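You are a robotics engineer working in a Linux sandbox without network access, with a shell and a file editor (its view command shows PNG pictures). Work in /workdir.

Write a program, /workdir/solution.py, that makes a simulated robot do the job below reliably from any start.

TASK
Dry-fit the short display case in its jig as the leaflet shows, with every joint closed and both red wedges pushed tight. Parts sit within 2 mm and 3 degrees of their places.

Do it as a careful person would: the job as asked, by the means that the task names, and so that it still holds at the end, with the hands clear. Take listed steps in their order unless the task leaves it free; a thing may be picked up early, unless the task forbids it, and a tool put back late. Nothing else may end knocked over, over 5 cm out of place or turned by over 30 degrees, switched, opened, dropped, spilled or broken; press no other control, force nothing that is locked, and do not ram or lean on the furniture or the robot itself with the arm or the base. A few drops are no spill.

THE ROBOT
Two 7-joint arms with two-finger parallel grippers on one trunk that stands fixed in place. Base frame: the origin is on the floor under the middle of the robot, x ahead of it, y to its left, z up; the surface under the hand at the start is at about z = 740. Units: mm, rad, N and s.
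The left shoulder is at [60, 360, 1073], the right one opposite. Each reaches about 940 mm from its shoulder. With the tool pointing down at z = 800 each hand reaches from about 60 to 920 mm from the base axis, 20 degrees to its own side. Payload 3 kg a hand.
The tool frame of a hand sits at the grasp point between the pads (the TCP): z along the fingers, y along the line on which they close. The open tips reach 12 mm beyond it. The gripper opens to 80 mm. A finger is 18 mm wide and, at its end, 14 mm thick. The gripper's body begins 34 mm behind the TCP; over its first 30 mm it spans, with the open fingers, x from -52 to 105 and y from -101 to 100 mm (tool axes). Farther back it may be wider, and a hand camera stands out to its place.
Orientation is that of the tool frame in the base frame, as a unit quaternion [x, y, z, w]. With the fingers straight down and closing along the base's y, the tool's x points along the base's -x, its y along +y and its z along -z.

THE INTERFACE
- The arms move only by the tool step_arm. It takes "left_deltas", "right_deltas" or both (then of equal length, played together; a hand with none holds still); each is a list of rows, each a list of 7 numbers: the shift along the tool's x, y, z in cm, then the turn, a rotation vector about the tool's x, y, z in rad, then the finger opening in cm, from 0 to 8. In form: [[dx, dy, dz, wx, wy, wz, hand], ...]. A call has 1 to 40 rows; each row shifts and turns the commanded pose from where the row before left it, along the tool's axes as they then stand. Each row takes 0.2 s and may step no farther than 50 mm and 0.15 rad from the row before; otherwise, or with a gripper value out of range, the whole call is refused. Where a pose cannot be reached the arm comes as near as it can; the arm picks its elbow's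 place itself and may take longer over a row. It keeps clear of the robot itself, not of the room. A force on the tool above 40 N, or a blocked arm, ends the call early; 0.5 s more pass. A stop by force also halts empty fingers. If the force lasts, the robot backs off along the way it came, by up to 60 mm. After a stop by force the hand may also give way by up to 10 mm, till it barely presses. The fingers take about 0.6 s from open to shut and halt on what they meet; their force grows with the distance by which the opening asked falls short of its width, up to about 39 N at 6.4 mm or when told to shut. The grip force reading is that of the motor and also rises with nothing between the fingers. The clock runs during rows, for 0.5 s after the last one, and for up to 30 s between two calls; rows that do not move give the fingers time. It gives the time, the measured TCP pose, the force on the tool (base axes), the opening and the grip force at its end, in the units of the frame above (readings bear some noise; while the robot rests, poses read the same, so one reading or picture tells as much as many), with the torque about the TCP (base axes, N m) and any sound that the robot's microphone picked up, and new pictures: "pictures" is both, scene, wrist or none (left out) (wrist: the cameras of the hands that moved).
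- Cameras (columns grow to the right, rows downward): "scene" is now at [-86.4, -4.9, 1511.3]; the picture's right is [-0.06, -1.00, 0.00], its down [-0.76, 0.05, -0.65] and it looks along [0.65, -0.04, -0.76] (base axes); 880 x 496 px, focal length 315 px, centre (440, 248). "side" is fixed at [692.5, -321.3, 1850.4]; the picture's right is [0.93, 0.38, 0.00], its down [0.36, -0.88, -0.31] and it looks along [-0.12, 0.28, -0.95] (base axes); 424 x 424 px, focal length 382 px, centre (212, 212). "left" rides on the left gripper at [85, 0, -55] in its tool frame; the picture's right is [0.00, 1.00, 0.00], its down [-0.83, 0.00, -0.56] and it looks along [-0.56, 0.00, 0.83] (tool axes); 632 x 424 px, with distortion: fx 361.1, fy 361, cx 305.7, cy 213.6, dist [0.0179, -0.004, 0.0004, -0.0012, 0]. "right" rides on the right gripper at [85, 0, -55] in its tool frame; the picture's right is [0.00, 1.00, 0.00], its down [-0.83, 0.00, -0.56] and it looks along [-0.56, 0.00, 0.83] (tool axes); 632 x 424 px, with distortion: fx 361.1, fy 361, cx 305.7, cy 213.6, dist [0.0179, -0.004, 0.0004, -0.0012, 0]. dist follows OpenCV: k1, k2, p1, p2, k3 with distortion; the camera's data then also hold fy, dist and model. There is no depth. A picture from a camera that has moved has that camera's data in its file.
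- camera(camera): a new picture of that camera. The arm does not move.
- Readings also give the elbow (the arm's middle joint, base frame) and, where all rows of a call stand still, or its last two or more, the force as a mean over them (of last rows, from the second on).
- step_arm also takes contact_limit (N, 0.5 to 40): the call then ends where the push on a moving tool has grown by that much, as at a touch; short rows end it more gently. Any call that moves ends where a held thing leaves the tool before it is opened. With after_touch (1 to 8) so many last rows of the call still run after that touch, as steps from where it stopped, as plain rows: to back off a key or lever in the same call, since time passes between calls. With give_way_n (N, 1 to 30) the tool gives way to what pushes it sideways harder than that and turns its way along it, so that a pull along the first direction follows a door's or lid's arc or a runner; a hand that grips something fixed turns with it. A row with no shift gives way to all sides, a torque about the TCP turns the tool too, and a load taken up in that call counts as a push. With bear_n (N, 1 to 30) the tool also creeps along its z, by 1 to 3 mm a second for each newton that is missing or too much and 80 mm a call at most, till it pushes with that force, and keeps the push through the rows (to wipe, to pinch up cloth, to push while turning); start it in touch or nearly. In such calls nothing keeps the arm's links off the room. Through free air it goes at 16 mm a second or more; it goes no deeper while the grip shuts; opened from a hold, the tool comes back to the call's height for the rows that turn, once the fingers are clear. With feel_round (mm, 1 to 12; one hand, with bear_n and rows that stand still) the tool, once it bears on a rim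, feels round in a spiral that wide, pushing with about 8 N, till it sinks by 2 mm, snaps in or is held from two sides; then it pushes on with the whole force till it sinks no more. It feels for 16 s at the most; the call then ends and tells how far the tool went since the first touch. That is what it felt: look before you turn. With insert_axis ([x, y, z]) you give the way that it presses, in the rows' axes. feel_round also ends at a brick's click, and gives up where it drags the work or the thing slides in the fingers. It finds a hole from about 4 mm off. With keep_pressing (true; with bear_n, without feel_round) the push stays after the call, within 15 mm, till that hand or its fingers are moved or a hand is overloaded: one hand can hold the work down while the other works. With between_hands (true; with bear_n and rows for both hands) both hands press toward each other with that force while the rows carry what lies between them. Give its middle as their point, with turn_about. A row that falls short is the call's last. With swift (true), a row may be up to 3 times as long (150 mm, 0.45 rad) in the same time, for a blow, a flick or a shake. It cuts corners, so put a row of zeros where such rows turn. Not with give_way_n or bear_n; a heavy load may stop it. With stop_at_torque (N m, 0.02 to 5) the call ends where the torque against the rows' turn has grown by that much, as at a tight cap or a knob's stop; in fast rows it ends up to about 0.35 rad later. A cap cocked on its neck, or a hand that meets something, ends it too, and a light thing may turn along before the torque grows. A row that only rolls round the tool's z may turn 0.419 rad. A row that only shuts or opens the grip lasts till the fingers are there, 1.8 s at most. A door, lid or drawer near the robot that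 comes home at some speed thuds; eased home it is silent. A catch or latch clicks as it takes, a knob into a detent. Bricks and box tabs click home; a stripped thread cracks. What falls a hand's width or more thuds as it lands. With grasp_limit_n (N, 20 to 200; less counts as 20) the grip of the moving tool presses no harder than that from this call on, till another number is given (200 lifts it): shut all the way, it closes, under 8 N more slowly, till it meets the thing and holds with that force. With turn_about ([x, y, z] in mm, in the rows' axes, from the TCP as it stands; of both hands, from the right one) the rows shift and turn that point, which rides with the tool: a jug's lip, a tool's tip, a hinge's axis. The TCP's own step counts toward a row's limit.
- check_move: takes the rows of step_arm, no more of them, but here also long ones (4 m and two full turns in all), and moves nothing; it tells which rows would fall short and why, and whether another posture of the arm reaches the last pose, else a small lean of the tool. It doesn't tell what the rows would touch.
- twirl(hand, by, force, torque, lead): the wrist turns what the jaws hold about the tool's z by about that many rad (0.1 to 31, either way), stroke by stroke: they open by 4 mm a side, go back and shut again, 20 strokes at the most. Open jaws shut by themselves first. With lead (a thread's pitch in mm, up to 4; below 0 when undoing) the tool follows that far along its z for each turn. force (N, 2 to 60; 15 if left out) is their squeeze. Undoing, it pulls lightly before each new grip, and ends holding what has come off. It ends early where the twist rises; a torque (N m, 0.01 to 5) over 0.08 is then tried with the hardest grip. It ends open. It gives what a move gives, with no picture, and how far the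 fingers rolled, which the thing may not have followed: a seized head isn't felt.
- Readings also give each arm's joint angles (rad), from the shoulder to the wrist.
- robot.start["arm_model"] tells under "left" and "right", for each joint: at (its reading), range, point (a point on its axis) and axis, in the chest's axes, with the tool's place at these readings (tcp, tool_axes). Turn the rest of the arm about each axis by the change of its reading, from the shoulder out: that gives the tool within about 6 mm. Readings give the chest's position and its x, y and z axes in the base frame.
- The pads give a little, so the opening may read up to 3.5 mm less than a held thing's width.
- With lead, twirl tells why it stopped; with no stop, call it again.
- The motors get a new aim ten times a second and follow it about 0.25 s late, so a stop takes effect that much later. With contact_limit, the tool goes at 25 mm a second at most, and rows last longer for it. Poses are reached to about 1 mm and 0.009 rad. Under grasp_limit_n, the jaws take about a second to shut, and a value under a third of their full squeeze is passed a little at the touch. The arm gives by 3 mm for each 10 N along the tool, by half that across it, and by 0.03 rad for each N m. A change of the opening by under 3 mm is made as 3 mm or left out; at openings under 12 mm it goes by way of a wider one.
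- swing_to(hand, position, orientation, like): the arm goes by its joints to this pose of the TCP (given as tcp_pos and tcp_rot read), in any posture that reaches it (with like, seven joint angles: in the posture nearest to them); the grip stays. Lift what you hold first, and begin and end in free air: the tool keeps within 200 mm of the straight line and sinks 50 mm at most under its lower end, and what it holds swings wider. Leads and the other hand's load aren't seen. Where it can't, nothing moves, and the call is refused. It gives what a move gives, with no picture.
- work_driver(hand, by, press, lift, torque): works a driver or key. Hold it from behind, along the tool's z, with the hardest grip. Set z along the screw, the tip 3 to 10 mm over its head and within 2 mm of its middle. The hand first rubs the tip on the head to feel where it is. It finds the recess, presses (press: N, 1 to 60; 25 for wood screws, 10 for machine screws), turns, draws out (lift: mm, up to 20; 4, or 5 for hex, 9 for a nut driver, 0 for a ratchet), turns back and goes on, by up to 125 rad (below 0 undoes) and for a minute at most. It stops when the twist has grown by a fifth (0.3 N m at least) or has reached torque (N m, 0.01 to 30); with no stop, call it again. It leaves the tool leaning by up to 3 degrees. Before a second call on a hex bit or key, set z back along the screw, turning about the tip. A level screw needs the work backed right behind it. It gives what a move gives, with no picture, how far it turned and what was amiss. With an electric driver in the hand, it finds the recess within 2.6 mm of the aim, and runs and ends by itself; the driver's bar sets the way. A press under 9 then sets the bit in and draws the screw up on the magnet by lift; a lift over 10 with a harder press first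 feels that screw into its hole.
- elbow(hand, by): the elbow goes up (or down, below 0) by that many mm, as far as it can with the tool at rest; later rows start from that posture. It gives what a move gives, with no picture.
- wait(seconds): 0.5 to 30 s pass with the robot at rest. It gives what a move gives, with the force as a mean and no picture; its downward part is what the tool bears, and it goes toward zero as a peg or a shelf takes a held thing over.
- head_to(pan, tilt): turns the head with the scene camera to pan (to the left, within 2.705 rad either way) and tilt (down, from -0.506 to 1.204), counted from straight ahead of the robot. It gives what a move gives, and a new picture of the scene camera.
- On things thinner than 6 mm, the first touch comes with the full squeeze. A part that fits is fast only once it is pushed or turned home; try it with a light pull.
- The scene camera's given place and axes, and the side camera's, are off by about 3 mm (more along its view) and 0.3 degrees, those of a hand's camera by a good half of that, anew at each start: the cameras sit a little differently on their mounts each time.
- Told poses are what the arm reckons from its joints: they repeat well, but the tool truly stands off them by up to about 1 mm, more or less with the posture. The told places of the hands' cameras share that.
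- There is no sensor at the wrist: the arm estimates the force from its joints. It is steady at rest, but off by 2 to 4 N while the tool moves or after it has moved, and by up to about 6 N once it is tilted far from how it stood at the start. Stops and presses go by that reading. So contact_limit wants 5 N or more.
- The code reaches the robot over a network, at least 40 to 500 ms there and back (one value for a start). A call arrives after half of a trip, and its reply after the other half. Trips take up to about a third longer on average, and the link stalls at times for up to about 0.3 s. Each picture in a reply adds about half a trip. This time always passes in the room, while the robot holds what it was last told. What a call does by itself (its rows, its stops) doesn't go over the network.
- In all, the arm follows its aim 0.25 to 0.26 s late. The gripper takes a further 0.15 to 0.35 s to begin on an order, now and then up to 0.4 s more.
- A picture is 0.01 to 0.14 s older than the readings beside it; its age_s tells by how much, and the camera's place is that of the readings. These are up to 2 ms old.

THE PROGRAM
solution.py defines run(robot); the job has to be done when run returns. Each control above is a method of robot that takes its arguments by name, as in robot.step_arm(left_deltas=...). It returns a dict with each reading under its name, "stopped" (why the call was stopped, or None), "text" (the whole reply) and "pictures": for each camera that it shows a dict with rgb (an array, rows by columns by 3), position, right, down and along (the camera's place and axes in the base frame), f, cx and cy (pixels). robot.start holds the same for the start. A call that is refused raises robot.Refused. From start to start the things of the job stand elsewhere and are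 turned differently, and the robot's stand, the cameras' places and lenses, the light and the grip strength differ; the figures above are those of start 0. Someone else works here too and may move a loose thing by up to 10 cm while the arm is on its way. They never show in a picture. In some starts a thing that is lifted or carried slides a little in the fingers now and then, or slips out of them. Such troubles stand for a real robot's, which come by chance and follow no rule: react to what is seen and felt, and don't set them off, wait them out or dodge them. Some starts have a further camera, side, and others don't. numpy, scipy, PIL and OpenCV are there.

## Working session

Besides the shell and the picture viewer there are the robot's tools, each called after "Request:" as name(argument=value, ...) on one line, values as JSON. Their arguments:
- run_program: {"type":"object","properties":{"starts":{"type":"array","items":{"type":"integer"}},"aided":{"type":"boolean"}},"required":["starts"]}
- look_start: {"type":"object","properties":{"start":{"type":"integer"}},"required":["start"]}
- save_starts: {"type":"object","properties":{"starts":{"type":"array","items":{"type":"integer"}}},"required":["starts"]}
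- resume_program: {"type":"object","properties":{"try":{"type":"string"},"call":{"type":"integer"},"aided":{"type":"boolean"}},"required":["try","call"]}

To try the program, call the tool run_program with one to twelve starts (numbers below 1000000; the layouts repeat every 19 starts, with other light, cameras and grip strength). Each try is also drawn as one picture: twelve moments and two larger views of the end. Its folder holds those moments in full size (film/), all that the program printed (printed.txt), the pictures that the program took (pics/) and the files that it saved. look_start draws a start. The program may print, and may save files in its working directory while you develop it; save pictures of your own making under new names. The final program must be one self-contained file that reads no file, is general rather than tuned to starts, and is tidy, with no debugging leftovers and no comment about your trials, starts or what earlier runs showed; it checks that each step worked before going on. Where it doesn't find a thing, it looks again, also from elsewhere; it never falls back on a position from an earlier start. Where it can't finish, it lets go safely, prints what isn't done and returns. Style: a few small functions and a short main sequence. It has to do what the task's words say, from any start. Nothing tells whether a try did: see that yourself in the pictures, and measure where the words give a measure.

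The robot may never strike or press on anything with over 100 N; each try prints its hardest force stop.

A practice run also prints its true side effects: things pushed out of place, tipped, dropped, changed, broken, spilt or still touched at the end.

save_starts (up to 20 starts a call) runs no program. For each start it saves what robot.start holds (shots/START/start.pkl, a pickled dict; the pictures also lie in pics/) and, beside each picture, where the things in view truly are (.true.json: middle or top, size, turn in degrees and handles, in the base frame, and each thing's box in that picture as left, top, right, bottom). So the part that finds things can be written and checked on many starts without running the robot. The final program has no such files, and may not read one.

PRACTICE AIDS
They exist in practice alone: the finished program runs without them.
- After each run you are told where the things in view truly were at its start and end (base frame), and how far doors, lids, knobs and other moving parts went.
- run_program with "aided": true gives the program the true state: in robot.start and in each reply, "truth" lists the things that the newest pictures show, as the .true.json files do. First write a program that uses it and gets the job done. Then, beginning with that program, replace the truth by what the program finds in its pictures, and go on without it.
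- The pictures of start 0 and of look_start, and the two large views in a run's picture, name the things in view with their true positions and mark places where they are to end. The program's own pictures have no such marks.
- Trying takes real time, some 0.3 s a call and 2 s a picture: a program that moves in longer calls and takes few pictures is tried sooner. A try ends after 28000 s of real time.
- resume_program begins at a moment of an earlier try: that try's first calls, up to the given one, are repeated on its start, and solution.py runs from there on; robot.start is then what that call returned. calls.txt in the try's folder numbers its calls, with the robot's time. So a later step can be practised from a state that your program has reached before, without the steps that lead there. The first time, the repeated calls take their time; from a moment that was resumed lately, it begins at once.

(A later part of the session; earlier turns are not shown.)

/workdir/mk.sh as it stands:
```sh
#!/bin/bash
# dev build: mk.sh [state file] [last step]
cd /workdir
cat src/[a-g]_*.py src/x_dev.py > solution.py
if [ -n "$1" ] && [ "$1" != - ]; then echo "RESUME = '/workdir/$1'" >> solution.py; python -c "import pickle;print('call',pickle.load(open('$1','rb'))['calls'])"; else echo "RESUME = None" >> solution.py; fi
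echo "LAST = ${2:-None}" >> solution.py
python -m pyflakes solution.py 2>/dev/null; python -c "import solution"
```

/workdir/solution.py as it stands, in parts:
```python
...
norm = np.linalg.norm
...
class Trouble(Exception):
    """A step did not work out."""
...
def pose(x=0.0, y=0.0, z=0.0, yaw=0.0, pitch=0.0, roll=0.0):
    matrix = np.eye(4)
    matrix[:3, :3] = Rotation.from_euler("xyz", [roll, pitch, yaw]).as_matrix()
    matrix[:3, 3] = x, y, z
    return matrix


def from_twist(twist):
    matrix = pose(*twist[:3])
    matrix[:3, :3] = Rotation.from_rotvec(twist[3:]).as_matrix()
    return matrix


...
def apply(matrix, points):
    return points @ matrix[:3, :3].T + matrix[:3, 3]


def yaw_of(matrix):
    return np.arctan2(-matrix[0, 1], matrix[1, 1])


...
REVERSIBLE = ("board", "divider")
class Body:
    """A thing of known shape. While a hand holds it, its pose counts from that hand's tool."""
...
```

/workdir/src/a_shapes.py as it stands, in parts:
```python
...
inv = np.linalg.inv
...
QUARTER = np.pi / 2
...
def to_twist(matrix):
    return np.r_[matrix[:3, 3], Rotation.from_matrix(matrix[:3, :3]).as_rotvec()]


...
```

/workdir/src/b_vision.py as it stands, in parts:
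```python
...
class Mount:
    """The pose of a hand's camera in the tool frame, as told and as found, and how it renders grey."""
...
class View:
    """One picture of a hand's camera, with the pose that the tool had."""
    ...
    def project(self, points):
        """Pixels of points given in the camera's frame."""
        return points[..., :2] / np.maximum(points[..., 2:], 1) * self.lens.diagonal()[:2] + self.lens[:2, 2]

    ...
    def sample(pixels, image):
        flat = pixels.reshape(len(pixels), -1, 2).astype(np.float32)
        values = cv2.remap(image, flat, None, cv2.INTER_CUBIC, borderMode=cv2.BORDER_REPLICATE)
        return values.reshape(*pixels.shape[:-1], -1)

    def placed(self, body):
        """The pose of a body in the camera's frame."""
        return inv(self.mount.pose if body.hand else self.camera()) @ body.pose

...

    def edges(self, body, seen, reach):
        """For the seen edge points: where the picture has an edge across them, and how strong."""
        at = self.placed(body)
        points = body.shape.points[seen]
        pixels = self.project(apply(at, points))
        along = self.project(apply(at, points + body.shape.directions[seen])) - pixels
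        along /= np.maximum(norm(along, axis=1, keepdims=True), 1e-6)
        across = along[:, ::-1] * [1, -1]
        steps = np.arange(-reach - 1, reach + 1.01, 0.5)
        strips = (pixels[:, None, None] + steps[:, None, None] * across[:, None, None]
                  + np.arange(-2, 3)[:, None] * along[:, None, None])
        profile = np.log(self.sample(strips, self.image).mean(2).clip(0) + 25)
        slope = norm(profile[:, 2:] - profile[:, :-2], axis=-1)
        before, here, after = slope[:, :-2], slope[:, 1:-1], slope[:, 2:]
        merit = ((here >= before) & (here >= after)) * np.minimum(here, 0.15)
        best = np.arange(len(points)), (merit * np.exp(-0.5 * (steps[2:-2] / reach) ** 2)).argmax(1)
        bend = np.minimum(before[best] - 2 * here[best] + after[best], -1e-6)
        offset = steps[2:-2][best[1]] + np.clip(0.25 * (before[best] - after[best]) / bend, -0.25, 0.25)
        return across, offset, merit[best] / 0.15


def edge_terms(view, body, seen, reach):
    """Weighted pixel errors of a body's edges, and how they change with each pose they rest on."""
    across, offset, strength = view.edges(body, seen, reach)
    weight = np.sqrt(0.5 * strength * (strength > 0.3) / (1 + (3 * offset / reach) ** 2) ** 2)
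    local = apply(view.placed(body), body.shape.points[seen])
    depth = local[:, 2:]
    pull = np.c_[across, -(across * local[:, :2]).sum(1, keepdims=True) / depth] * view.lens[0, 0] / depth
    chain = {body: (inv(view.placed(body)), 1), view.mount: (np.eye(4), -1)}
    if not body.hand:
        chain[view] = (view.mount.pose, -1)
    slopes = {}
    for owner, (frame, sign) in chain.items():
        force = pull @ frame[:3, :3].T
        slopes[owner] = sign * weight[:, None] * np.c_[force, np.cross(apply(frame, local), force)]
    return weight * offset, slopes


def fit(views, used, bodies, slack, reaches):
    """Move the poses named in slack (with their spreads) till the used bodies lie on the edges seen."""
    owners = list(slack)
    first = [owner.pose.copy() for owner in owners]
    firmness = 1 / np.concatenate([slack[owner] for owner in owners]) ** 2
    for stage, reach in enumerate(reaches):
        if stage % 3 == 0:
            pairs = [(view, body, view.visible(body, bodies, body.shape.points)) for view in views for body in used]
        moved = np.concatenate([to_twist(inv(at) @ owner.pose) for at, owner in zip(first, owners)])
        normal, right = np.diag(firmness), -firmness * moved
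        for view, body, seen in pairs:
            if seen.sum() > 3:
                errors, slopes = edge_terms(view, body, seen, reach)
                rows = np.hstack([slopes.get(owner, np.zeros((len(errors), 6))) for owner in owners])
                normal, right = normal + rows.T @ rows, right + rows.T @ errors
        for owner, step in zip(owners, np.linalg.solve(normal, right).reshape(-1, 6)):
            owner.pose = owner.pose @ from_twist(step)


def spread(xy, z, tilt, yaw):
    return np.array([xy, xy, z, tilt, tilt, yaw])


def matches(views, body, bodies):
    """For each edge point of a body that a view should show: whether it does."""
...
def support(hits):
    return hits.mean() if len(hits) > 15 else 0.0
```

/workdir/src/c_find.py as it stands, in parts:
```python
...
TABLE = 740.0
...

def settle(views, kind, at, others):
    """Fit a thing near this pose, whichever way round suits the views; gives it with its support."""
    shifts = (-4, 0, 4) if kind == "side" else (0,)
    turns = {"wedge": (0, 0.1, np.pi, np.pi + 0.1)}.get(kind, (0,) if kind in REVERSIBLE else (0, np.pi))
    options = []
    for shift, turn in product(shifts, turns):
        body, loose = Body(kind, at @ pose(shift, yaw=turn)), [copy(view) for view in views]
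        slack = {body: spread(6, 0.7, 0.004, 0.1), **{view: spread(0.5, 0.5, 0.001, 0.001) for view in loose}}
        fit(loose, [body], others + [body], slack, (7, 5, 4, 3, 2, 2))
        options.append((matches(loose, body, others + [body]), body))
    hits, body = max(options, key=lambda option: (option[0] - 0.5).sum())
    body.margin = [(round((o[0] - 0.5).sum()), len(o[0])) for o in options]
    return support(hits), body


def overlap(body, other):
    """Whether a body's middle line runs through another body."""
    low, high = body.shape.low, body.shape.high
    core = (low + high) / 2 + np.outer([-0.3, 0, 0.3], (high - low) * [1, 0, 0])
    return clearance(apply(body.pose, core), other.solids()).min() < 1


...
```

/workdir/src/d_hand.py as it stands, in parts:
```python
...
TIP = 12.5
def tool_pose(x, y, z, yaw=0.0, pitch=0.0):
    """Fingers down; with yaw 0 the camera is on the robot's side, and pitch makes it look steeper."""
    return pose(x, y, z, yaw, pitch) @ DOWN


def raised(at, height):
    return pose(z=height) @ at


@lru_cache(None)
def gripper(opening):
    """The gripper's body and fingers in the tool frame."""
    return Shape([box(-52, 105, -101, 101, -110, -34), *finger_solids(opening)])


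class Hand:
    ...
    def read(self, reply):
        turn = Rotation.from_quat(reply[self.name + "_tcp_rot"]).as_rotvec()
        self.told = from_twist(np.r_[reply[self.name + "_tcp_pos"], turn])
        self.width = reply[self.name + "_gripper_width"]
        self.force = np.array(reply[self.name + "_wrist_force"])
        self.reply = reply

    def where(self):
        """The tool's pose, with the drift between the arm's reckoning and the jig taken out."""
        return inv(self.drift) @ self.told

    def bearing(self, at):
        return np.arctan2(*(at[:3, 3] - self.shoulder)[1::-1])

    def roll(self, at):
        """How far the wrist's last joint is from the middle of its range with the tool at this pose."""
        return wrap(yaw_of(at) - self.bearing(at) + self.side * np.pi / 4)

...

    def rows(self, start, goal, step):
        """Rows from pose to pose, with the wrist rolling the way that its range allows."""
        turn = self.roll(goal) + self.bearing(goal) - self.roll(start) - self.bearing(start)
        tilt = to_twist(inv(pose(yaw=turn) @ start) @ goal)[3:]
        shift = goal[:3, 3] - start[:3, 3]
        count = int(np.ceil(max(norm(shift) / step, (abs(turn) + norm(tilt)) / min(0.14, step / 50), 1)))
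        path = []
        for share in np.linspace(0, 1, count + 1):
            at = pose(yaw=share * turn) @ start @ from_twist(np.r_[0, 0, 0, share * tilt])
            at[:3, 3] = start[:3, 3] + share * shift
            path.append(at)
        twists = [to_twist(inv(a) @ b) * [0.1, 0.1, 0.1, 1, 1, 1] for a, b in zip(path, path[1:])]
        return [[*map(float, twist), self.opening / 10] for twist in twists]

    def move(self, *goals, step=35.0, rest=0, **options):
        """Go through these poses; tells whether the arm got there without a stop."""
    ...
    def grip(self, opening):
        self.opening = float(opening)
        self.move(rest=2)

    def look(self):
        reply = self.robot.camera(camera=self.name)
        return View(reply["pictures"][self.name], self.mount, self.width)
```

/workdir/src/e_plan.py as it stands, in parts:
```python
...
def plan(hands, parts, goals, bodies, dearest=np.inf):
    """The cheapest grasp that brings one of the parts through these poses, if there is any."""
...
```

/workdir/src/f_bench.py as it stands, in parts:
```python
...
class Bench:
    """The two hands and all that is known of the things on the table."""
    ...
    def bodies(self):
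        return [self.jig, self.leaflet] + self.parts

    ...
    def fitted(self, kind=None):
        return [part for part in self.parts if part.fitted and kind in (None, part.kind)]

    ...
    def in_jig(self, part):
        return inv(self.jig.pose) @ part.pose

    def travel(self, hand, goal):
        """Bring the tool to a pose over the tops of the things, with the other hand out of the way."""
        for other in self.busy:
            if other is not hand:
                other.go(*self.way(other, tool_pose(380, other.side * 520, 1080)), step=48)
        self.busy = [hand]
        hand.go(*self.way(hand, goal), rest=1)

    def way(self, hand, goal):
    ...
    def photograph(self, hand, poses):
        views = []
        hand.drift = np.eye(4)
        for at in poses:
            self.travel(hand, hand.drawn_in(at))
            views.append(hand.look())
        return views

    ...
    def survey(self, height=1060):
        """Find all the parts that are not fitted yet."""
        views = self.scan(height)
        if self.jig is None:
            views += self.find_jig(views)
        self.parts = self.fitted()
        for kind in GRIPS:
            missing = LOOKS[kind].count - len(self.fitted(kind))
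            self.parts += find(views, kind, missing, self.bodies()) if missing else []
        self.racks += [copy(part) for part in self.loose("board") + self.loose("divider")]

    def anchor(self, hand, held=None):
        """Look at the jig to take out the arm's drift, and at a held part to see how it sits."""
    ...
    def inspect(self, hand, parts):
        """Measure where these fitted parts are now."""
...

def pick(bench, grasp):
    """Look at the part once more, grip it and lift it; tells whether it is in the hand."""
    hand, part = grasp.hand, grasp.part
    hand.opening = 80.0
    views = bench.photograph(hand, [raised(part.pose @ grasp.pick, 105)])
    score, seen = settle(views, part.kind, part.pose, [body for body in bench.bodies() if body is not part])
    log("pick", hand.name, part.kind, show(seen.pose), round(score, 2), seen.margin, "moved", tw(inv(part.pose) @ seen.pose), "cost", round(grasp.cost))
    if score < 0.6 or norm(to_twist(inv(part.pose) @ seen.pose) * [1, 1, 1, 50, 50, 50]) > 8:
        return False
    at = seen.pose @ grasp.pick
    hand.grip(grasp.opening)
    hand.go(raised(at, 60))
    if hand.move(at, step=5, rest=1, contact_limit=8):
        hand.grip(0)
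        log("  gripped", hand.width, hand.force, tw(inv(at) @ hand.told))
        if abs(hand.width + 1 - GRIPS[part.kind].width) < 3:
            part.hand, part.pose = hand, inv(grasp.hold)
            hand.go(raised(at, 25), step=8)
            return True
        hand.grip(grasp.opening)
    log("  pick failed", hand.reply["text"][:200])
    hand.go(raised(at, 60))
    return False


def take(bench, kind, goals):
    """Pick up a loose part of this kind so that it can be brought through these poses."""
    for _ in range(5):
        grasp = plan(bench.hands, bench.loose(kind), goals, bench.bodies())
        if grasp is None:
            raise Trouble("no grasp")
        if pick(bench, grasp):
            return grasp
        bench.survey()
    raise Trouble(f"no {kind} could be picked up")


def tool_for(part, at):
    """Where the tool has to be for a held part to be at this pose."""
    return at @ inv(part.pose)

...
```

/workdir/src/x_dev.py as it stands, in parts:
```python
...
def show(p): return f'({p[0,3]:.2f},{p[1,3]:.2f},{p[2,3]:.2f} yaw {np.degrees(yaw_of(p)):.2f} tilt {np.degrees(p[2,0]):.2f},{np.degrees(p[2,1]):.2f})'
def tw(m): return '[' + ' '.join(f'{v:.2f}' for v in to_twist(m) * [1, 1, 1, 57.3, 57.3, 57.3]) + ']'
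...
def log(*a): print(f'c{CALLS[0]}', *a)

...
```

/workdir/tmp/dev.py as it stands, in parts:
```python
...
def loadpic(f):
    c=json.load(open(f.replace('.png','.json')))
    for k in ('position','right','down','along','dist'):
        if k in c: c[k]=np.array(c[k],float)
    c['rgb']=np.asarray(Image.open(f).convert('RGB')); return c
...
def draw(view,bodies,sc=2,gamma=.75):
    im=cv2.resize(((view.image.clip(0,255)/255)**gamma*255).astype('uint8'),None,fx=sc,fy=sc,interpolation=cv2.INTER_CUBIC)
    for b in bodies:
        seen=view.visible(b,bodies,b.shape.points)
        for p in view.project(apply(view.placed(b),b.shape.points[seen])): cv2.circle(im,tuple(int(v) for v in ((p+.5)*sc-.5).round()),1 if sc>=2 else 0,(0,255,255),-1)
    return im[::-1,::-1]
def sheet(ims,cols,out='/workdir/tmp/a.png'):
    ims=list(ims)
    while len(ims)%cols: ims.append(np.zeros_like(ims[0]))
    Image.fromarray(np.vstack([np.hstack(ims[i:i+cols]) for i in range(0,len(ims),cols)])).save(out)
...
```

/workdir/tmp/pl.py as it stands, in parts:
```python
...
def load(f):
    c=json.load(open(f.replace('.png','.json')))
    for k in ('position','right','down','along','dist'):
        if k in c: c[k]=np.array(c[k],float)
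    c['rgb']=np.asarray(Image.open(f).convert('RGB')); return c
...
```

Request:
run_program(starts=[0])

```text
start 0: the program ran to its end; ended at 90 s after 54 calls; force stops 0; side effects: none; picture: runs/008_start0/film.png
truly, at the start (base frame, mm): grooved cherry side middle [683.0, 10.0, 766.0], turned -90.0 degrees; grooved cherry side middle [730.0, 99.0, 766.0], turned 91.0 degrees; cherry end piece middle [494.0, 235.0, 766.0], turned 88.0 degrees; red wedge middle [684.0, -254.0, 752.0], turned 79.0 degrees; cherry end piece middle [521.0, -242.0, 766.0], turned -95.0 degrees; red wedge middle [743.0, -370.0, 752.0], turned 157.0 degrees; walnut back board middle [552.0, 496.0, 759.0], turned -98.0 degrees; walnut back board middle [541.0, 419.0, 759.0], turned -98.0 degrees; walnut back board middle [530.0, 342.0, 759.0], turned -98.0 degrees; walnut back board middle [725.0, 472.0, 759.0], turned -98.0 degrees; walnut back board middle [714.0, 395.0, 759.0], turned -98.0 degrees; walnut back board middle [703.0, 317.0, 759.0], turned -98.0 degrees; short maple divider middle [520.0, -304.0, 769.0], turned -99.0 degrees; short maple divider middle [516.0, -334.0, 769.0], turned -99.0 degrees; short maple divider middle [511.0, -364.0, 769.0], turned -99.0 degrees; short maple divider middle [507.0, -393.0, 769.0], turned -99.0 degrees
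truly, at the end (base frame, mm): grooved cherry side middle [683.0, 10.0, 766.0], turned -90.0 degrees; grooved cherry side middle [730.0, 99.0, 766.0], turned 91.0 degrees; cherry end piece middle [494.0, 235.0, 766.0], turned 88.0 degrees; red wedge middle [684.0, -254.0, 752.0], turned 79.0 degrees; cherry end piece middle [521.0, -242.0, 766.0], turned -95.0 degrees; red wedge middle [743.0, -370.0, 752.0], turned 157.0 degrees; walnut back board middle [552.0, 496.0, 759.0], turned -98.0 degrees; walnut back board middle [541.0, 419.0, 759.0], turned -98.0 degrees; walnut back board middle [530.0, 342.0, 759.0], turned -98.0 degrees; walnut back board middle [725.0, 472.0, 759.0], turned -98.0 degrees; walnut back board middle [714.0, 395.0, 759.0], turned -98.0 degrees; walnut back board middle [703.0, 317.0, 759.0], turned -98.0 degrees; short maple divider middle [520.0, -304.0, 769.0], turned -99.0 degrees; short maple divider middle [516.0, -334.0, 769.0], turned -99.0 degrees; short maple divider middle [511.0, -364.0, 769.0], turned -99.0 degrees; short maple divider middle [507.0, -393.0, 769.0], turned -99.0 degrees
3, 3, 3) 10
   [ 0.30 -0.40  0.00  0.00 -0.00  0.00]
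   [ 0.30 -0.30 -0.10  0.00 -0.00  0.00]
   [ 0.20 -0.10 -0.20  0.00 -0.00  0.00]
   [-0.80  0.00 -0.10  0.00 -0.00  0.00]
   [ 0.10  0.20  0.30  0.00 -0.00  0.00]
(0, 0, 6) 10
   [ 0.10  0.00 -0.20  0.00 -0.00  0.00]
   [ 0.10 -0.10  0.20  0.00 -0.00  0.00]
   [ 0.30 -0.20 -0.40  0.00 -0.00  0.00]
   [-0.10 -0.20  0.30  0.00 -0.00  0.00]
   [-0.10 -0.30 -0.10  0.00 -0.00  0.00]
(3, 3, 3) 1
   [ 0.90 -0.40  0.20  0.00 -0.00  0.00]
   [ 0.30  0.70  0.30  0.00 -0.00  0.00]
   [ 0.00 -0.20 -0.20  0.00 -0.00  0.00]
   [ 0.10 -0.40 -0.20  0.00 -0.00  0.00]
   [ 0.30  0.30  0.00  0.00 -0.00  0.00]
(0, 0, 10) 3
   [ 1.10 -0.70 -0.10  0.00 -0.00  0.00]
   [ 0.50  0.50 -0.10  0.00 -0.00  0.00]
   [ 0.20 -0.50 -0.40  0.00 -0.00  0.00]
   [ 0.60  0.30  0.60  0.00 -0.00  0.00]
   [ 0.00 -0.20  0.40  0.00 -0.00  0.00]
B direct corrections
   [ 1.40 -0.60 -0.60  0.00 -0.00  0.00] [ 0.00  0.00  0.00]
   [ 0.20 -0.70  0.80  0.00 -0.00  0.00] [-0.98  0.42  0.42]
   [ 0.30  0.50 -0.70  0.00 -0.00  0.00] [-1.12  0.91 -0.14]
   [ 0.30  0.50 -0.60  0.00 -0.00  0.00] [-1.33  0.56  0.35]
   [ 0.30 -0.60  0.80  0.00 -0.00  0.00] [-1.54  0.21  0.77]
   [ 0.30 -0.60  0.80  0.00 -0.00  0.00] [-1.75  0.63  0.21]

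   [ 1.60 -0.60 -0.30  0.00 -0.00  0.00] [ 0.00  0.00  0.00]
   [ 0.90 -0.80 -0.20  0.00 -0.00  0.00] [-1.12  0.42  0.21]
   [-0.10  0.40 -0.40  0.00 -0.00  0.00] [-1.75  0.98  0.35]
   [-0.20  0.50  0.80  0.00 -0.00  0.00] [-1.68  0.70  0.63]
   [-0.40 -0.60 -0.50  0.00 -0.00  0.00] [-1.54  0.35  0.07]
   [-0.10  0.60 -0.10  0.00 -0.00  0.00] [-1.26  0.77  0.42]

C shrinking dither
   [ 1.70 -0.40 -0.50  0.00 -0.00 -2.00]
   [ 1.60 -0.40 -0.10  0.00 -2.00  4.00]
   [ 1.60 -0.70  0.00  0.00  4.00  2.00]
   [ 1.60  0.00 -0.10 -2.00  2.00  2.00]
D waiting
   [ 1.60 -1.20  0.10 -2.00  2.00 -2.00]
   [ 1.60 -0.90 -0.20  0.00  2.00  0.00]
   [ 1.60 -0.90 -0.20  0.00  2.00  0.00]
   [ 1.60 -0.90 -0.20  0.00  2.00  0.00]
E slow slide in x, then z
   [ 1.10 -0.70 -0.50  0.00  2.00  0.00]
   [ 1.30 -0.40 -0.50  0.00  2.00  0.00]
   [ 1.70 -0.10 -0.50  0.00  2.00  0.00]
   [ 1.70 -0.90 -0.10  0.00  2.00  0.00]
   [ 1.40 -0.30  0.00  0.00  2.00  0.00]
   [ 1.20 -0.60 -0.60  0.00  2.00  0.00]
   [ 1.60 -0.60 -0.20  0.00  2.00  0.00]
   [ 1.50 -0.90  0.00  0.00  2.00  0.00]
   [ 1.30 -0.50  0.20  0.00  2.00  0.00]
   [ 1.40 -0.70 -0.20  0.00  2.00  0.00]
   [ 1.40 -0.50 -0.20  0.00  2.00  0.00]
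   [ 1.40 -0.40 -0.30  0.00  2.00  0.00]
```

```bash
cd /workdir; cat src/a_shapes.py src/b_vision.py src/d_hand.py > solution.py; cat >> solution.py <<'E'
def f(v): return '['+' '.join(f'{x:5.2f}' for x in v)+']'
def run(robot):
    L,R=Hand(robot,'left'),Hand(robot,'right')
    G=tool_pose(540,150,950)
    L.move(G)
    def err(G): return np.r_[L.told[:3,3]-G[:3,3], 1000*Rotation.from_matrix(L.told[:3,:3]@G[:3,:3].T).as_rotvec()]
    print(f(err(G)))
    def go(name,rows,n=1):
        for _ in range(n): L.read(robot.step_arm(left_deltas=rows))
        print(name,f(err(G)))
    go('80 x 0.04mm',[[.004,0,0,0,0,0,8]]*40,2)
    go('back 3.2',[[-.32,0,0,0,0,0,8]])
    go('80 x 0.14mm',[[.014,0,0,0,0,0,8]]*40,2)
    go('back 11.2',[[-1.12,0,0,0,0,0,8]])
    go('80 x 0.0004rad',[[0,0,0,0,0,.0004,8]]*40,2)
    go('back',[[0,0,0,0,0,-.032,8]])
    for k in range(3):
        for _ in range(6):
            L.read(robot.step_arm(left_deltas=[[.05,0,0,0,0,0,8]]*6)); L.read(robot.step_arm(left_deltas=[[-.3,0,0,0,0,0,8]]))
        print('slow out fast back',f(err(G)))
    for k in range(3):
        go('z up/down',[[0,0,-1,0,0,0,8]]+[[0,0,.25,0,0,0,8]]*4,6)
    for k in range(2):
        go('still',[[0,0,0,0,0,0,8]],10)
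    for k in range(3):
        go('big loop',[[4,0,0,0,0,0,8]]*3+[[0,4,0,0,0,0,8]]*3+[[-4,0,0,0,0,0,8]]*3+[[0,-4,0,0,0,0,8]]*3,2)
    for k in range(3):
        go('turn loop',[[0,0,0,0,0,.13,8]]*6+[[0,0,0,0,0,-.13,8]]*6,2)
E
```

```text
(no output)
```

Request:
run_program(starts=[0])

```text
start 0: the program ran to its end; ended at 185 s after 96 calls; force stops 0; side effects: none; picture: runs/009_start0/film.png
truly, at the start (base frame, mm): grooved cherry side middle [683.0, 10.0, 766.0], turned -90.0 degrees; grooved cherry side middle [730.0, 99.0, 766.0], turned 91.0 degrees; cherry end piece middle [494.0, 235.0, 766.0], turned 88.0 degrees; red wedge middle [684.0, -254.0, 752.0], turned 79.0 degrees; cherry end piece middle [521.0, -242.0, 766.0], turned -95.0 degrees; red wedge middle [743.0, -370.0, 752.0], turned 157.0 degrees; walnut back board middle [552.0, 496.0, 759.0], turned -98.0 degrees; walnut back board middle [541.0, 419.0, 759.0], turned -98.0 degrees; walnut back board middle [530.0, 342.0, 759.0], turned -98.0 degrees; walnut back board middle [725.0, 472.0, 759.0], turned -98.0 degrees; walnut back board middle [714.0, 395.0, 759.0], turned -98.0 degrees; walnut back board middle [703.0, 317.0, 759.0], turned -98.0 degrees; short maple divider middle [520.0, -304.0, 769.0], turned -99.0 degrees; short maple divider middle [516.0, -334.0, 769.0], turned -99.0 degrees; short maple divider middle [511.0, -364.0, 769.0], turned -99.0 degrees; short maple divider middle [507.0, -393.0, 769.0], turned -99.0 degrees
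truly, at the end (base frame, mm): grooved cherry side middle [683.0, 10.0, 766.0], turned -90.0 degrees; grooved cherry side middle [730.0, 99.0, 766.0], turned 91.0 degrees; cherry end piece middle [494.0, 235.0, 766.0], turned 88.0 degrees; red wedge middle [684.0, -254.0, 752.0], turned 79.0 degrees; cherry end piece middle [521.0, -242.0, 766.0], turned -95.0 degrees; red wedge middle [743.0, -370.0, 752.0], turned 157.0 degrees; walnut back board middle [552.0, 496.0, 759.0], turned -98.0 degrees; walnut back board middle [541.0, 419.0, 759.0], turned -98.0 degrees; walnut back board middle [530.0, 342.0, 759.0], turned -98.0 degrees; walnut back board middle [725.0, 472.0, 759.0], turned -98.0 degrees; walnut back board middle [714.0, 395.0, 759.0], turned -98.0 degrees; walnut back board middle [703.0, 317.0, 759.0], turned -98.0 degrees; short maple divider middle [520.0, -304.0, 769.0], turned -99.0 degrees; short maple divider middle [516.0, -334.0, 769.0], turned -99.0 degrees; short maple divider middle [511.0, -364.0, 769.0], turned -99.0 degrees; short maple divider middle [507.0, -393.0, 769.0], turned -99.0 degrees
[-0.60  0.00  0.10  0.00 -2.00  0.00]
80 x 0.04mm [-0.30  0.40  0.00  0.00 -0.00  0.00]
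back 3.2 [ 3.30 -0.10  0.30  0.00 -0.00  0.00]
80 x 0.14mm [-4.70  0.20  0.10  0.00 -0.00  0.00]
back 11.2 [ 6.50  0.60  0.00  0.00 -0.00  0.00]
80 x 0.0004rad [ 6.30  0.40 -0.10  0.00 -0.00 -26.00]
back [ 6.30  0.40  0.00  0.00 -0.00  6.00]
slow out fast back [ 6.20  0.40  0.40  0.00 -0.00  6.00]
slow out fast back [ 6.20 -0.30  0.40  0.00 -0.00  4.00]
slow out fast back [ 6.20 -0.40  0.60  0.00 -0.00  6.00]
z up/down [ 6.20  0.20 -0.20  0.00 -0.00  4.00]
z up/down [ 6.30  0.10  0.50  0.00 -0.00  4.00]
z up/down [ 6.10  0.30  0.50  0.00 -0.00  4.00]
still [ 6.00  0.30  0.40  0.00 -0.00  4.00]
still [ 6.00  0.30  0.50  0.00 -0.00  4.00]
big loop [ 6.20  0.70  0.80  0.00 -0.00  6.00]
big loop [ 7.00  0.20  0.20  4.00  0.00  6.00]
big loop [ 6.50  0.20  0.50  4.00  0.00  6.00]
turn loop [ 6.90  0.70  0.70  0.00 -0.00  4.00]
turn loop [ 6.50 -0.20  0.50  0.00  0.00 10.00]
turn loop [ 6.60 -0.10  0.40  0.00 -2.00  6.00]
```

```bash
cd /workdir; cat src/a_shapes.py src/b_vision.py src/d_hand.py > solution.py; cat >> solution.py <<'E'
def f(v): return '['+' '.join(f'{x:5.2f}' for x in v)+']'
def run(robot):
    L,R=Hand(robot,'left'),Hand(robot,'right')
    L.move(tool_pose(540,150,950,-QUARTER/2))
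    def now(): return L.look().told
    G=[now()]
    def go(name,rows,n=1):
        for _ in range(n): L.read(robot.step_arm(left_deltas=rows))
        T=now(); print(name,f(to_twist(inv(G[0])@T)*[1,1,1,1e3,1e3,1e3])); G[0]=T
    go('80 x 0.06mm',[[.006,0,0,0,0,0,8]]*40,2)
    go('80 x -0.2mm',[[-.02,0,0,0,0,0,8]]*40,2)
    go('120 x 0.0004',[[0,0,0,0,0,.0004,8]]*40,3)
    go('120 x 0.0014',[[0,0,0,0,0,-.0014,8]]*40,3)
    go('120 x 0.00134',[[0,0,0,0,0,.00134,8]]*40,3)
    go('120 x 0.0004 y',[[0,0,0,0,.0004,0,8]]*40,3)
E
```

```text
(no output)
```

Request:
run_program(starts=[0])

```text
start 0: the program ran to its end; ended at 141 s after 24 calls; force stops 0; side effects: none; picture: runs/010_start0/film.png
truly, at the start (base frame, mm): grooved cherry side middle [683.0, 10.0, 766.0], turned -90.0 degrees; grooved cherry side middle [730.0, 99.0, 766.0], turned 91.0 degrees; cherry end piece middle [494.0, 235.0, 766.0], turned 88.0 degrees; red wedge middle [684.0, -254.0, 752.0], turned 79.0 degrees; cherry end piece middle [521.0, -242.0, 766.0], turned -95.0 degrees; red wedge middle [743.0, -370.0, 752.0], turned 157.0 degrees; walnut back board middle [552.0, 496.0, 759.0], turned -98.0 degrees; walnut back board middle [541.0, 419.0, 759.0], turned -98.0 degrees; walnut back board middle [530.0, 342.0, 759.0], turned -98.0 degrees; walnut back board middle [725.0, 472.0, 759.0], turned -98.0 degrees; walnut back board middle [714.0, 395.0, 759.0], turned -98.0 degrees; walnut back board middle [703.0, 317.0, 759.0], turned -98.0 degrees; short maple divider middle [520.0, -304.0, 769.0], turned -99.0 degrees; short maple divider middle [516.0, -334.0, 769.0], turned -99.0 degrees; short maple divider middle [511.0, -364.0, 769.0], turned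 -99.0 degrees; short maple divider middle [507.0, -393.0, 769.0], turned -99.0 degrees
truly, at the end (base frame, mm): grooved cherry side middle [683.0, 10.0, 766.0], turned -90.0 degrees; grooved cherry side middle [730.0, 99.0, 766.0], turned 91.0 degrees; cherry end piece middle [494.0, 235.0, 766.0], turned 88.0 degrees; red wedge middle [684.0, -254.0, 752.0], turned 79.0 degrees; cherry end piece middle [521.0, -242.0, 766.0], turned -95.0 degrees; red wedge middle [743.0, -370.0, 752.0], turned 157.0 degrees; walnut back board middle [552.0, 496.0, 759.0], turned -98.0 degrees; walnut back board middle [541.0, 419.0, 759.0], turned -98.0 degrees; walnut back board middle [530.0, 342.0, 759.0], turned -98.0 degrees; walnut back board middle [725.0, 472.0, 759.0], turned -98.0 degrees; walnut back board middle [714.0, 395.0, 759.0], turned -98.0 degrees; walnut back board middle [703.0, 317.0, 759.0], turned -98.0 degrees; short maple divider middle [520.0, -304.0, 769.0], turned -99.0 degrees; short maple divider middle [516.0, -334.0, 769.0], turned -99.0 degrees; short maple divider middle [511.0, -364.0, 769.0], turned -99.0 degrees; short maple divider middle [507.0, -393.0, 769.0], turned -99.0 degrees
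80 x 0.06mm [ 7.21  0.33  0.53  0.92  0.08 -2.81]
80 x -0.2mm [-15.69 -0.75 -0.15 -0.07  0.09  0.06]
120 x 0.0004 [ 0.15  0.20  0.00  0.23 -0.02 43.53]
120 x 0.0014 [ 0.32  0.43 -0.33  1.39 -2.60 -164.37]
120 x 0.00134 [-0.21  0.04 -0.05 -0.51  0.47 165.28]
120 x 0.0004 y [-0.48  0.12 -0.14 -0.59 36.68  0.20]
```

```bash
cd /workdir
python - <<'E'
s=open('src/b_vision.py').read()
a=s.index('    def edges'); b=s.index('def fit(')
s=s[:a]+'''    def edges(self, body, seen, reach):
        """For the seen edge points: the way across them, how far off the picture's edge is, and how strong.

        The offset counts in pixels, or in steps of 0.45 mm where the body is so near that these are longer.
        """
        at = self.placed(body)
        points = apply(at, body.shape.points[seen])
        pixels = self.project(points)
        along = self.project(points + body.shape.directions[seen] @ at[:3, :3].T) - pixels
        along /= np.maximum(norm(along, axis=1, keepdims=True), 1e-6)
        across = along[:, ::-1] * [1, -1] * np.maximum(0.45 * self.lens[0, 0] / points[:, 2:], 1)
        steps = np.arange(-reach - 1, reach + 1.01, 0.5)
        strips = (pixels[:, None, None] + steps[:, None, None] * across[:, None, None]
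                  + np.arange(-2, 3)[:, None] * along[:, None, None])
        profile = np.log(self.sample(strips, self.image).mean(2).clip(0) + 25)
        slope = norm(profile[:, 2:] - profile[:, :-2], axis=-1)
        before, here, after = slope[:, :-2], slope[:, 1:-1], slope[:, 2:]
        merit = ((here >= before) & (here >= after)) * np.minimum(here, 0.15)
        best = np.arange(len(points)), (merit * np.exp(-0.5 * (steps[2:-2] / reach) ** 2)).argmax(1)
        bend = np.minimum(before[best] - 2 * here[best] + after[best], -1e-6)
        offset = steps[2:-2][best[1]] + np.clip(0.25 * (before[best] - after[best]) / bend, -0.25, 0.25)
        return across / (across ** 2).sum(1, keepdims=True).clip(1), offset, merit[best] / 0.15


'''+s[s.index('def edge_terms'):]
open('src/b_vision.py','w').write(s)

s=open('src/d_hand.py').read()
a=s.index('    def rows'); b=s.index('    def grip')
s=s[:a]+'''    def path(self, start, goal, step):
        """Poses that lead from one to another, with the wrist rolling the way that its range allows."""
        turn = self.roll(goal) + self.bearing(goal) - self.roll(start) - self.bearing(start)
        tilt = to_twist(inv(pose(yaw=turn) @ start) @ goal)[3:]
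        shift = goal[:3, 3] - start[:3, 3]
        count = int(np.ceil(max(norm(shift) / step, (abs(turn) + norm(tilt)) / min(0.14, step / 60), 1)))
        for share in np.arange(1, count + 1) / count:
            at = pose(yaw=share * turn) @ start @ from_twist(np.r_[0, 0, 0, share * tilt])
            at[:3, 3] = start[:3, 3] + share * shift
            yield at

    def row(self, at):
        """The row that takes the aim to this pose, in the whole tenths of a mm that the robot keeps."""
        twist = to_twist(inv(self.aim) @ at)
        twist = np.r_[twist[:3].round(1), twist[3:].round(4)]
        self.aim = self.aim @ from_twist(twist)
        return [*map(float, (twist * [0.1, 0.1, 0.1, 1, 1, 1]).round(4)), self.opening / 10]

    def move(self, *goals, step=35.0, rest=0, **options):
        """Go through these poses; tells whether the arm got there without a stop."""
        rows = [self.row(at) for goal in goals for at in self.path(self.aim, self.drift @ goal, step)]
        rows += [[0.0] * 6 + [self.opening / 10]] * rest
        for first in range(0, len(rows), 40):
            self.read(self.robot.step_arm(**{self.name + "_deltas": rows[first:first + 40]}, **options))
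            if self.reply["stopped"] or "out of reach" in self.reply["text"]:
                log("  STOP", self.reply["stopped"] or self.reply["text"][:300])
                self.aim = self.told.copy()
                return False
        return True

    def go(self, *goals, step=35.0):
        """A move through free air, after which the aim is drawn toward what the arm tells."""
        if not self.move(*goals, step=step, rest=1):
            raise Trouble(f"the {self.name} arm stopped on its way: {self.reply['stopped'] or 'out of reach'}")
        self.aim = self.aim @ from_twist(0.25 * to_twist(inv(self.aim) @ self.told))

'''+s[b:]
s=s.replace("        self.move(rest=2)\n","        self.move(rest=3)\n")
open('src/d_hand.py','w').write(s)

s=open('src/c_find.py').read()
a=s.index('def settle'); b=s.index('def overlap')
s=s[:a]+'''def refit(views, body, others):
    """Fit a standing body to the views, from where it is thought to be; gives its matches."""
    loose = [copy(view) for view in views]
    slack = {body: spread(6, 0.7, 0.004, 0.1), **{view: spread(0.3, 0.3, 0.0005, 0.0005) for view in loose}}
    fit(loose, [body], others + [body], slack, (7, 5, 4, 3, 2, 2))
    return matches(loose, body, others + [body])


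def settle(views, kind, at, others):
    """Fit a thing near this pose, whichever way round suits the views; gives it after its support."""
    shifts = (-4, 0, 4) if kind == "side" else (0,)
    turns = {"wedge": (0, 0.1, np.pi, np.pi + 0.1)}.get(kind, (0,) if kind in REVERSIBLE else (0, np.pi))
    options = [Body(kind, at @ pose(shift, yaw=turn)) for shift, turn in product(shifts, turns)]
    hits = [refit(views, body, others) for body in options]
    best = np.argmax([(hit - 0.5).sum() for hit in hits])
    options[best].margin = [round((hit - 0.5).sum()) for hit in hits]
    return support(hits[best]), options[best]


'''+s[b:]
open('src/c_find.py','w').write(s)

s=open('src/f_bench.py').read()
s=s.replace("hand.go(*self.way(hand, goal), rest=1)","hand.go(*self.way(hand, goal))")
s=s.replace('''        self.racks += [copy''','''        log("found", [(p.kind[0], round(p.score, 2)) for p in self.parts if not p.fitted and p.score < 0.85], len(self.parts), [p.margin for p in self.loose("side") + self.loose("end")])
        self.racks += [copy''')
a=s.index('def pick(')
s=s[:a]+'''def pick(bench, grasp):
    """Look at the part once more, grip it and lift it; tells whether it is in the hand."""
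    hand, part, was = grasp.hand, grasp.part, grasp.part.pose
    hand.opening = 80.0
    views = bench.photograph(hand, [raised(was @ grasp.pick @ pose(20), 105)])
    score = support(refit(views, part, [body for body in bench.bodies() if body is not part]))
    log("pick", hand.name, part.kind, show(part.pose), round(score, 2), "moved", tw(inv(was) @ part.pose), "cost", round(grasp.cost))
    if score < 0.6:
        return False
    at = part.pose @ grasp.pick
    hand.opening = grasp.opening
    hand.go(raised(at, 90), raised(at, 60), step=10)
    if hand.move(at, step=5, rest=1, contact_limit=8):
        hand.grip(0)
        log("  gripped", hand.width, hand.force, tw(inv(at) @ hand.told))
        if abs(hand.width + 1 - GRIPS[part.kind].width) < 3:
            part.hand, part.pose = hand, inv(grasp.hold)
            hand.go(raised(at, 25), step=8)
            return True
        hand.grip(grasp.opening)
    log("  pick failed", hand.reply["text"][:200])
    hand.go(raised(at, 60))
    return False


def take(bench, kind, goals):
    """Pick up a loose part of this kind so that it can be brought through these poses."""
    for _ in range(5):
        grasp = plan(bench.hands, bench.loose(kind), goals, bench.bodies())
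        if grasp is None:
            raise Trouble("no grasp")
        if pick(bench, grasp):
            if grasp.goals[0][0, 0] * goals[0][0, 0] < -0.5:
                grasp.part.pose = grasp.part.pose @ pose(yaw=np.pi)
            return grasp.part
        bench.survey()
    raise Trouble(f"no {kind} could be picked up")


def held_at(part):
    return part.hand.where() @ part.pose


def lead(part, *goals, **options):
    """Move a held part through these poses; gives how far it ends from the last, in the base's axes."""
    ok = part.hand.move(*[goal @ inv(part.pose) for goal in goals], rest=1, **options)
    log("  lead", ok, (held_at(part) - goals[-1])[:3, 3], tw(inv(goals[-1]) @ held_at(part)).split(" ", 3)[3], part.hand.force)
    return (held_at(part) - goals[-1])[:3, 3]


def bring(bench, part, at):
    """Carry a held part to over a pose, and measure how it sits in the hand."""
    bench.travel(part.hand, pose(z=TABLE + 76 - at[2, 3]) @ at @ inv(part.pose))
    bench.anchor(part.hand, part)


def set_down(part, at):
    """Lower a held part till it stands at this pose, and correct its height in the hand by that touch."""
    lead(part, raised(at, 4), step=5, contact_limit=8)
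    high = lead(part, raised(at, -2.5), step=1.5, contact_limit=12)[2] - 2.5
    if abs(high) > 2.5:
        raise Trouble(f"the {part.kind} did not come down where it should")
    part.pose = inv(part.hand.where()) @ raised(held_at(part), -high)


def let_go(part):
    hand = part.hand
    hand.move(hand.where(), step=2)
    part.pose, part.hand, part.fitted = held_at(part), None, True
    hand.grip(GRIPS[part.kind].width + 8)
    hand.go(raised(hand.where(), 35), step=10)
'''
open('src/f_bench.py','w').write(s)
E
cat > src/g_steps.py <<'E'

# ---------------------------------------------------------------- the leaflet's steps

def far_side(bench):
    start = bench.at(70, -0.7, 0, -QUARTER)
    part = take(bench, "side", [start])
    hand = part.hand
    bring(bench, part, start)
    set_down(part, start)
    lead(part, bench.at(73.8, -0.7, -0.5, -QUARTER), step=1, contact_limit=15)
    let_go(part)
    bench.inspect(hand, [part])


def slide_in(bench, part, x, ys, yaw):
    """Slide a held part forward into its joints, which end at x; ys are the lines to try."""
    for y in ys:
        lead(part, bench.at(x - 20, y, -0.8, yaw), step=1, contact_limit=15)
        if lead(part, bench.at(x - 12, y, -0.8, yaw), step=1, contact_limit=12)[0] > -2:
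            if lead(part, bench.at(x + 2, y, -0.8, yaw), step=1.5, contact_limit=20)[0] > -3.5:
                return
    raise Trouble(f"the {part.kind} does not go into its joint")


def left_end(bench):
    start = bench.at(-20, 151, 0)
    part = take(bench, "end", [start])
    hand = part.hand
    bring(bench, part, start)
    set_down(part, start)
    slide_in(bench, part, 0.5, (153.3, 152.6, 153.8), 0)
    let_go(part)
    bench.inspect(hand, bench.fitted())


def drag(bench, hand, part, goals):
    """Press the fingertips on a part's top and move it along."""
    def press(at, depth):
        return raised(at @ tool_pose(0, 0, part.shape.high[2] + TIP, yaw_of(bench.jig.pose) - yaw_of(at)), -depth)

    hand.opening = 14.0
    hand.go(press(part.pose, -30), press(part.pose, -8), step=10)
    bench.anchor(hand)
    for at in [part.pose] + goals:
        ok = hand.move(press(at, 2.5), step=2, rest=1, contact_limit=15)
        log("  drag", ok, tw(inv(press(at, 0)) @ hand.where()), hand.force)
    hand.go(press(goals[-1], -15), step=8)


def board(bench):
    count = len(bench.fitted("board"))
    y = bench.in_jig(bench.fitted("side")[0])[1, 3] + 119.4 - 47.8 * count
    back = -34 if count == 0 else -23
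    start = bench.at(back, y - 1.5, 6)
    part = take(bench, "board", [start])
    hand = part.hand
    bring(bench, part, start)
    set_down(part, start)
    let_go(part)
    log("  released at", show(bench.in_jig(part)))
    part.pose = bench.at(*bench.in_jig(part)[:2, 3], 6)
    drag(bench, hand, part, [bench.at(-10, y, 6), bench.at(3.5, y, 6)])
    part.pose = bench.at(1, y, 6)
    bench.inspect(hand, bench.fitted()[-3:])


def right_end(bench):
    y = bench.in_jig(bench.fitted("side")[0])[1, 3] - 153.2
    start = bench.at(-20, y - 1, 0, np.pi)
    part = take(bench, "end", [start])
    hand = part.hand
    bring(bench, part, start)
    set_down(part, start)
    slide_in(bench, part, 0.5, y + np.array([0, 0.7, -0.7]), np.pi)
    let_go(part)
    bench.inspect(hand, [part])


def near_side(bench):
    y = np.mean([apply(bench.in_jig(end), np.array([[-72, 0, 0], [72, 0, 0]]))[k, 1] for k, end in enumerate(bench.fitted("end"))])
    start = bench.at(-92, y, 0, QUARTER)
    part = take(bench, "side", [start])
    hand = part.hand
    bring(bench, part, start)
    set_down(part, start)
    slide_in(bench, part, -71.5, y + np.array([0, 0.7, -0.7]), QUARTER)
    let_go(part)
    bench.inspect(hand, bench.fitted("side") + bench.fitted("end"))


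STEPS = [Bench.survey, far_side, left_end] + [board] * 6 + [right_end, near_side]
E
./mk.sh - 5
```

```text
(no output)
```

Request:
run_program(starts=[0])

```text
start 0: the program ran to its end; ended at 138 s after 50 calls; force stops 0; side effects: case side1 is still touched; picture: runs/011_start0/film.png
truly, at the start (base frame, mm): grooved cherry side middle [683.0, 10.0, 766.0], turned -90.0 degrees; grooved cherry side middle [730.0, 99.0, 766.0], turned 91.0 degrees; cherry end piece middle [494.0, 235.0, 766.0], turned 88.0 degrees; red wedge middle [684.0, -254.0, 752.0], turned 79.0 degrees; cherry end piece middle [521.0, -242.0, 766.0], turned -95.0 degrees; red wedge middle [743.0, -370.0, 752.0], turned 157.0 degrees; walnut back board middle [552.0, 496.0, 759.0], turned -98.0 degrees; walnut back board middle [541.0, 419.0, 759.0], turned -98.0 degrees; walnut back board middle [530.0, 342.0, 759.0], turned -98.0 degrees; walnut back board middle [725.0, 472.0, 759.0], turned -98.0 degrees; walnut back board middle [714.0, 395.0, 759.0], turned -98.0 degrees; walnut back board middle [703.0, 317.0, 759.0], turned -98.0 degrees; short maple divider middle [520.0, -304.0, 769.0], turned -99.0 degrees; short maple divider middle [516.0, -334.0, 769.0], turned -99.0 degrees; short maple divider middle [511.0, -364.0, 769.0], turned -99.0 degrees; short maple divider middle [507.0, -393.0, 769.0], turned -99.0 degrees
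truly, at the end (base frame, mm): grooved cherry side middle [610.0, 12.0, 789.0], turned -90.0 degrees; grooved cherry side middle [730.0, 99.0, 766.0], turned 91.0 degrees; cherry end piece middle [494.0, 235.0, 766.0], turned 88.0 degrees; red wedge middle [684.0, -254.0, 752.0], turned 79.0 degrees; cherry end piece middle [521.0, -242.0, 766.0], turned -95.0 degrees; red wedge middle [743.0, -370.0, 752.0], turned 157.0 degrees; walnut back board middle [552.0, 496.0, 759.0], turned -98.0 degrees; walnut back board middle [541.0, 419.0, 759.0], turned -98.0 degrees; walnut back board middle [530.0, 342.0, 759.0], turned -98.0 degrees; walnut back board middle [725.0, 472.0, 759.0], turned -98.0 degrees; walnut back board middle [714.0, 395.0, 759.0], turned -98.0 degrees; walnut back board middle [703.0, 317.0, 759.0], turned -98.0 degrees; short maple divider middle [520.0, -304.0, 769.0], turned -99.0 degrees; short maple divider middle [516.0, -334.0, 769.0], turned -99.0 degrees; short maple divider middle [511.0, -364.0, 769.0], turned -99.0 degrees; short maple divider middle [507.0, -393.0, 769.0], turned -99.0 degrees
c0 == 0 survey
c39 found [('w', np.float64(0.61)), ('d', np.float64(0.83))] 19 [[-259, 354, -98, 526, -303, 522], [758, 334, 946, 337, 375, 336], [388, 272], [274, 320]]
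c39 took 99 s real, t = 82.9
c39 == state 1 saved
c39 == 1 far_side
c42 pick right side (683.38,11.02,740.29 yaw -90.07 tilt -0.03,0.18) 0.96 moved [-0.15 0.30 0.27 0.03 -0.03 -0.10] cost 5
c45   gripped 15.7 [-1.   0.9  1.5] [0.30 -0.96 -0.11 -0.10 0.12 -0.07]
c48 anchor [0.34 0.43 -0.22 -0.00 0.02 -0.00] ('(2.24,0.23,42.52 yaw -179.58 tilt -0.74,-0.12)', np.float64(0.509090909090909))
c49   STOP stopped in row 14 (right hand): the force on the tool changed by as much as was asked; the commanded pose now lies on the row's line, as far along as the tool got
c49   lead False [-0.07  0.07  8.05] 0.03 0.44 -0.32] [-1.  -0.6  1.7]
c50   STOP stopped in row 6 (right hand): the force on the tool changed by as much as was asked; the commanded pose now lies on the row's line, as far along as the tool got
c50   lead False [-0.07  0.17 14.55] 0.03 0.44 -0.32] [-0.5 -0.5  0.2]
c50 TROUBLE the side did not come down where it should
```

```bash
cd /workdir; cat >> tmp/dev.py <<'E'
def state(run,k):
    S=pickle.load(open(f'/workdir/runs/{run}/state{k}.pkl','rb')); M={}
    for n,h in zip(('left','right'),S['hands']):
        M[n]=Mount(h['mt']); M[n].pose=h['mp']; M[n].grey=h['grey']
    B=[Body('jig',S['jig']),Body('leaflet',S['leaflet'])]
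    for kind,at,f in S['parts']: B.append(Body(kind,at)); B[-1].fitted=f
    return M,B
def pics(run): return sorted(f for f in glob.glob(f'/workdir/runs/{run}/pics/*.png') if 'left' in f or 'right' in f)
def viewof(f,M,opening=80): return View(loadpic(f),M['left' if 'left' in f else 'right'],opening)
def tw(m): return '[' + ' '.join(f'{v:.2f}' for v in to_twist(m) * [1, 1, 1, 57.3, 57.3, 57.3]) + ']'
def log(*a): print(*a)
E
cat > tmp/t5.py <<'E'
exec(open('/workdir/tmp/dev.py').read())
run='011_start0'; M,B=state(run,1); v=viewof(pics(run)[-1],M,15.7)
ims=[]
b=Body('side',inv(tool_pose(0,0,43,np.pi))); b.hand=True
ims.append(draw(v,[b],1.3)); print(support(matches([v],b,[b])))
for x in (-3,-1.5,0,1.5,3):
    b.pose=inv(tool_pose(0,0,43,np.pi))@pose(x)
    fit([v],[b],[b],{b:np.array([4, 0.7, 2, 0.008, 0.03, 0.05])},(6,4,3,2,2)); print(x,show(b.pose),support(matches([v],b,[b])))
    if x==0: ims.append(draw(v,[b],1.3))
sheet(ims,2)
E
python tmp/t5.py
```

```text
0.1
-3 (0.57,0.02,40.43 yaw -179.86 tilt -1.51,-0.02) 0.6122448979591837
-1.5 (3.24,0.06,39.65 yaw -179.82 tilt -1.18,0.00) 0.6538461538461539
0 (2.24,0.23,42.52 yaw -179.58 tilt -0.74,-0.12) 0.509090909090909
1.5 (1.25,0.35,43.25 yaw -179.41 tilt -0.09,-0.16) 0.875
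3 (4.23,0.15,42.13 yaw 179.70 tilt -1.25,-0.07) 0.3548387096774194
```

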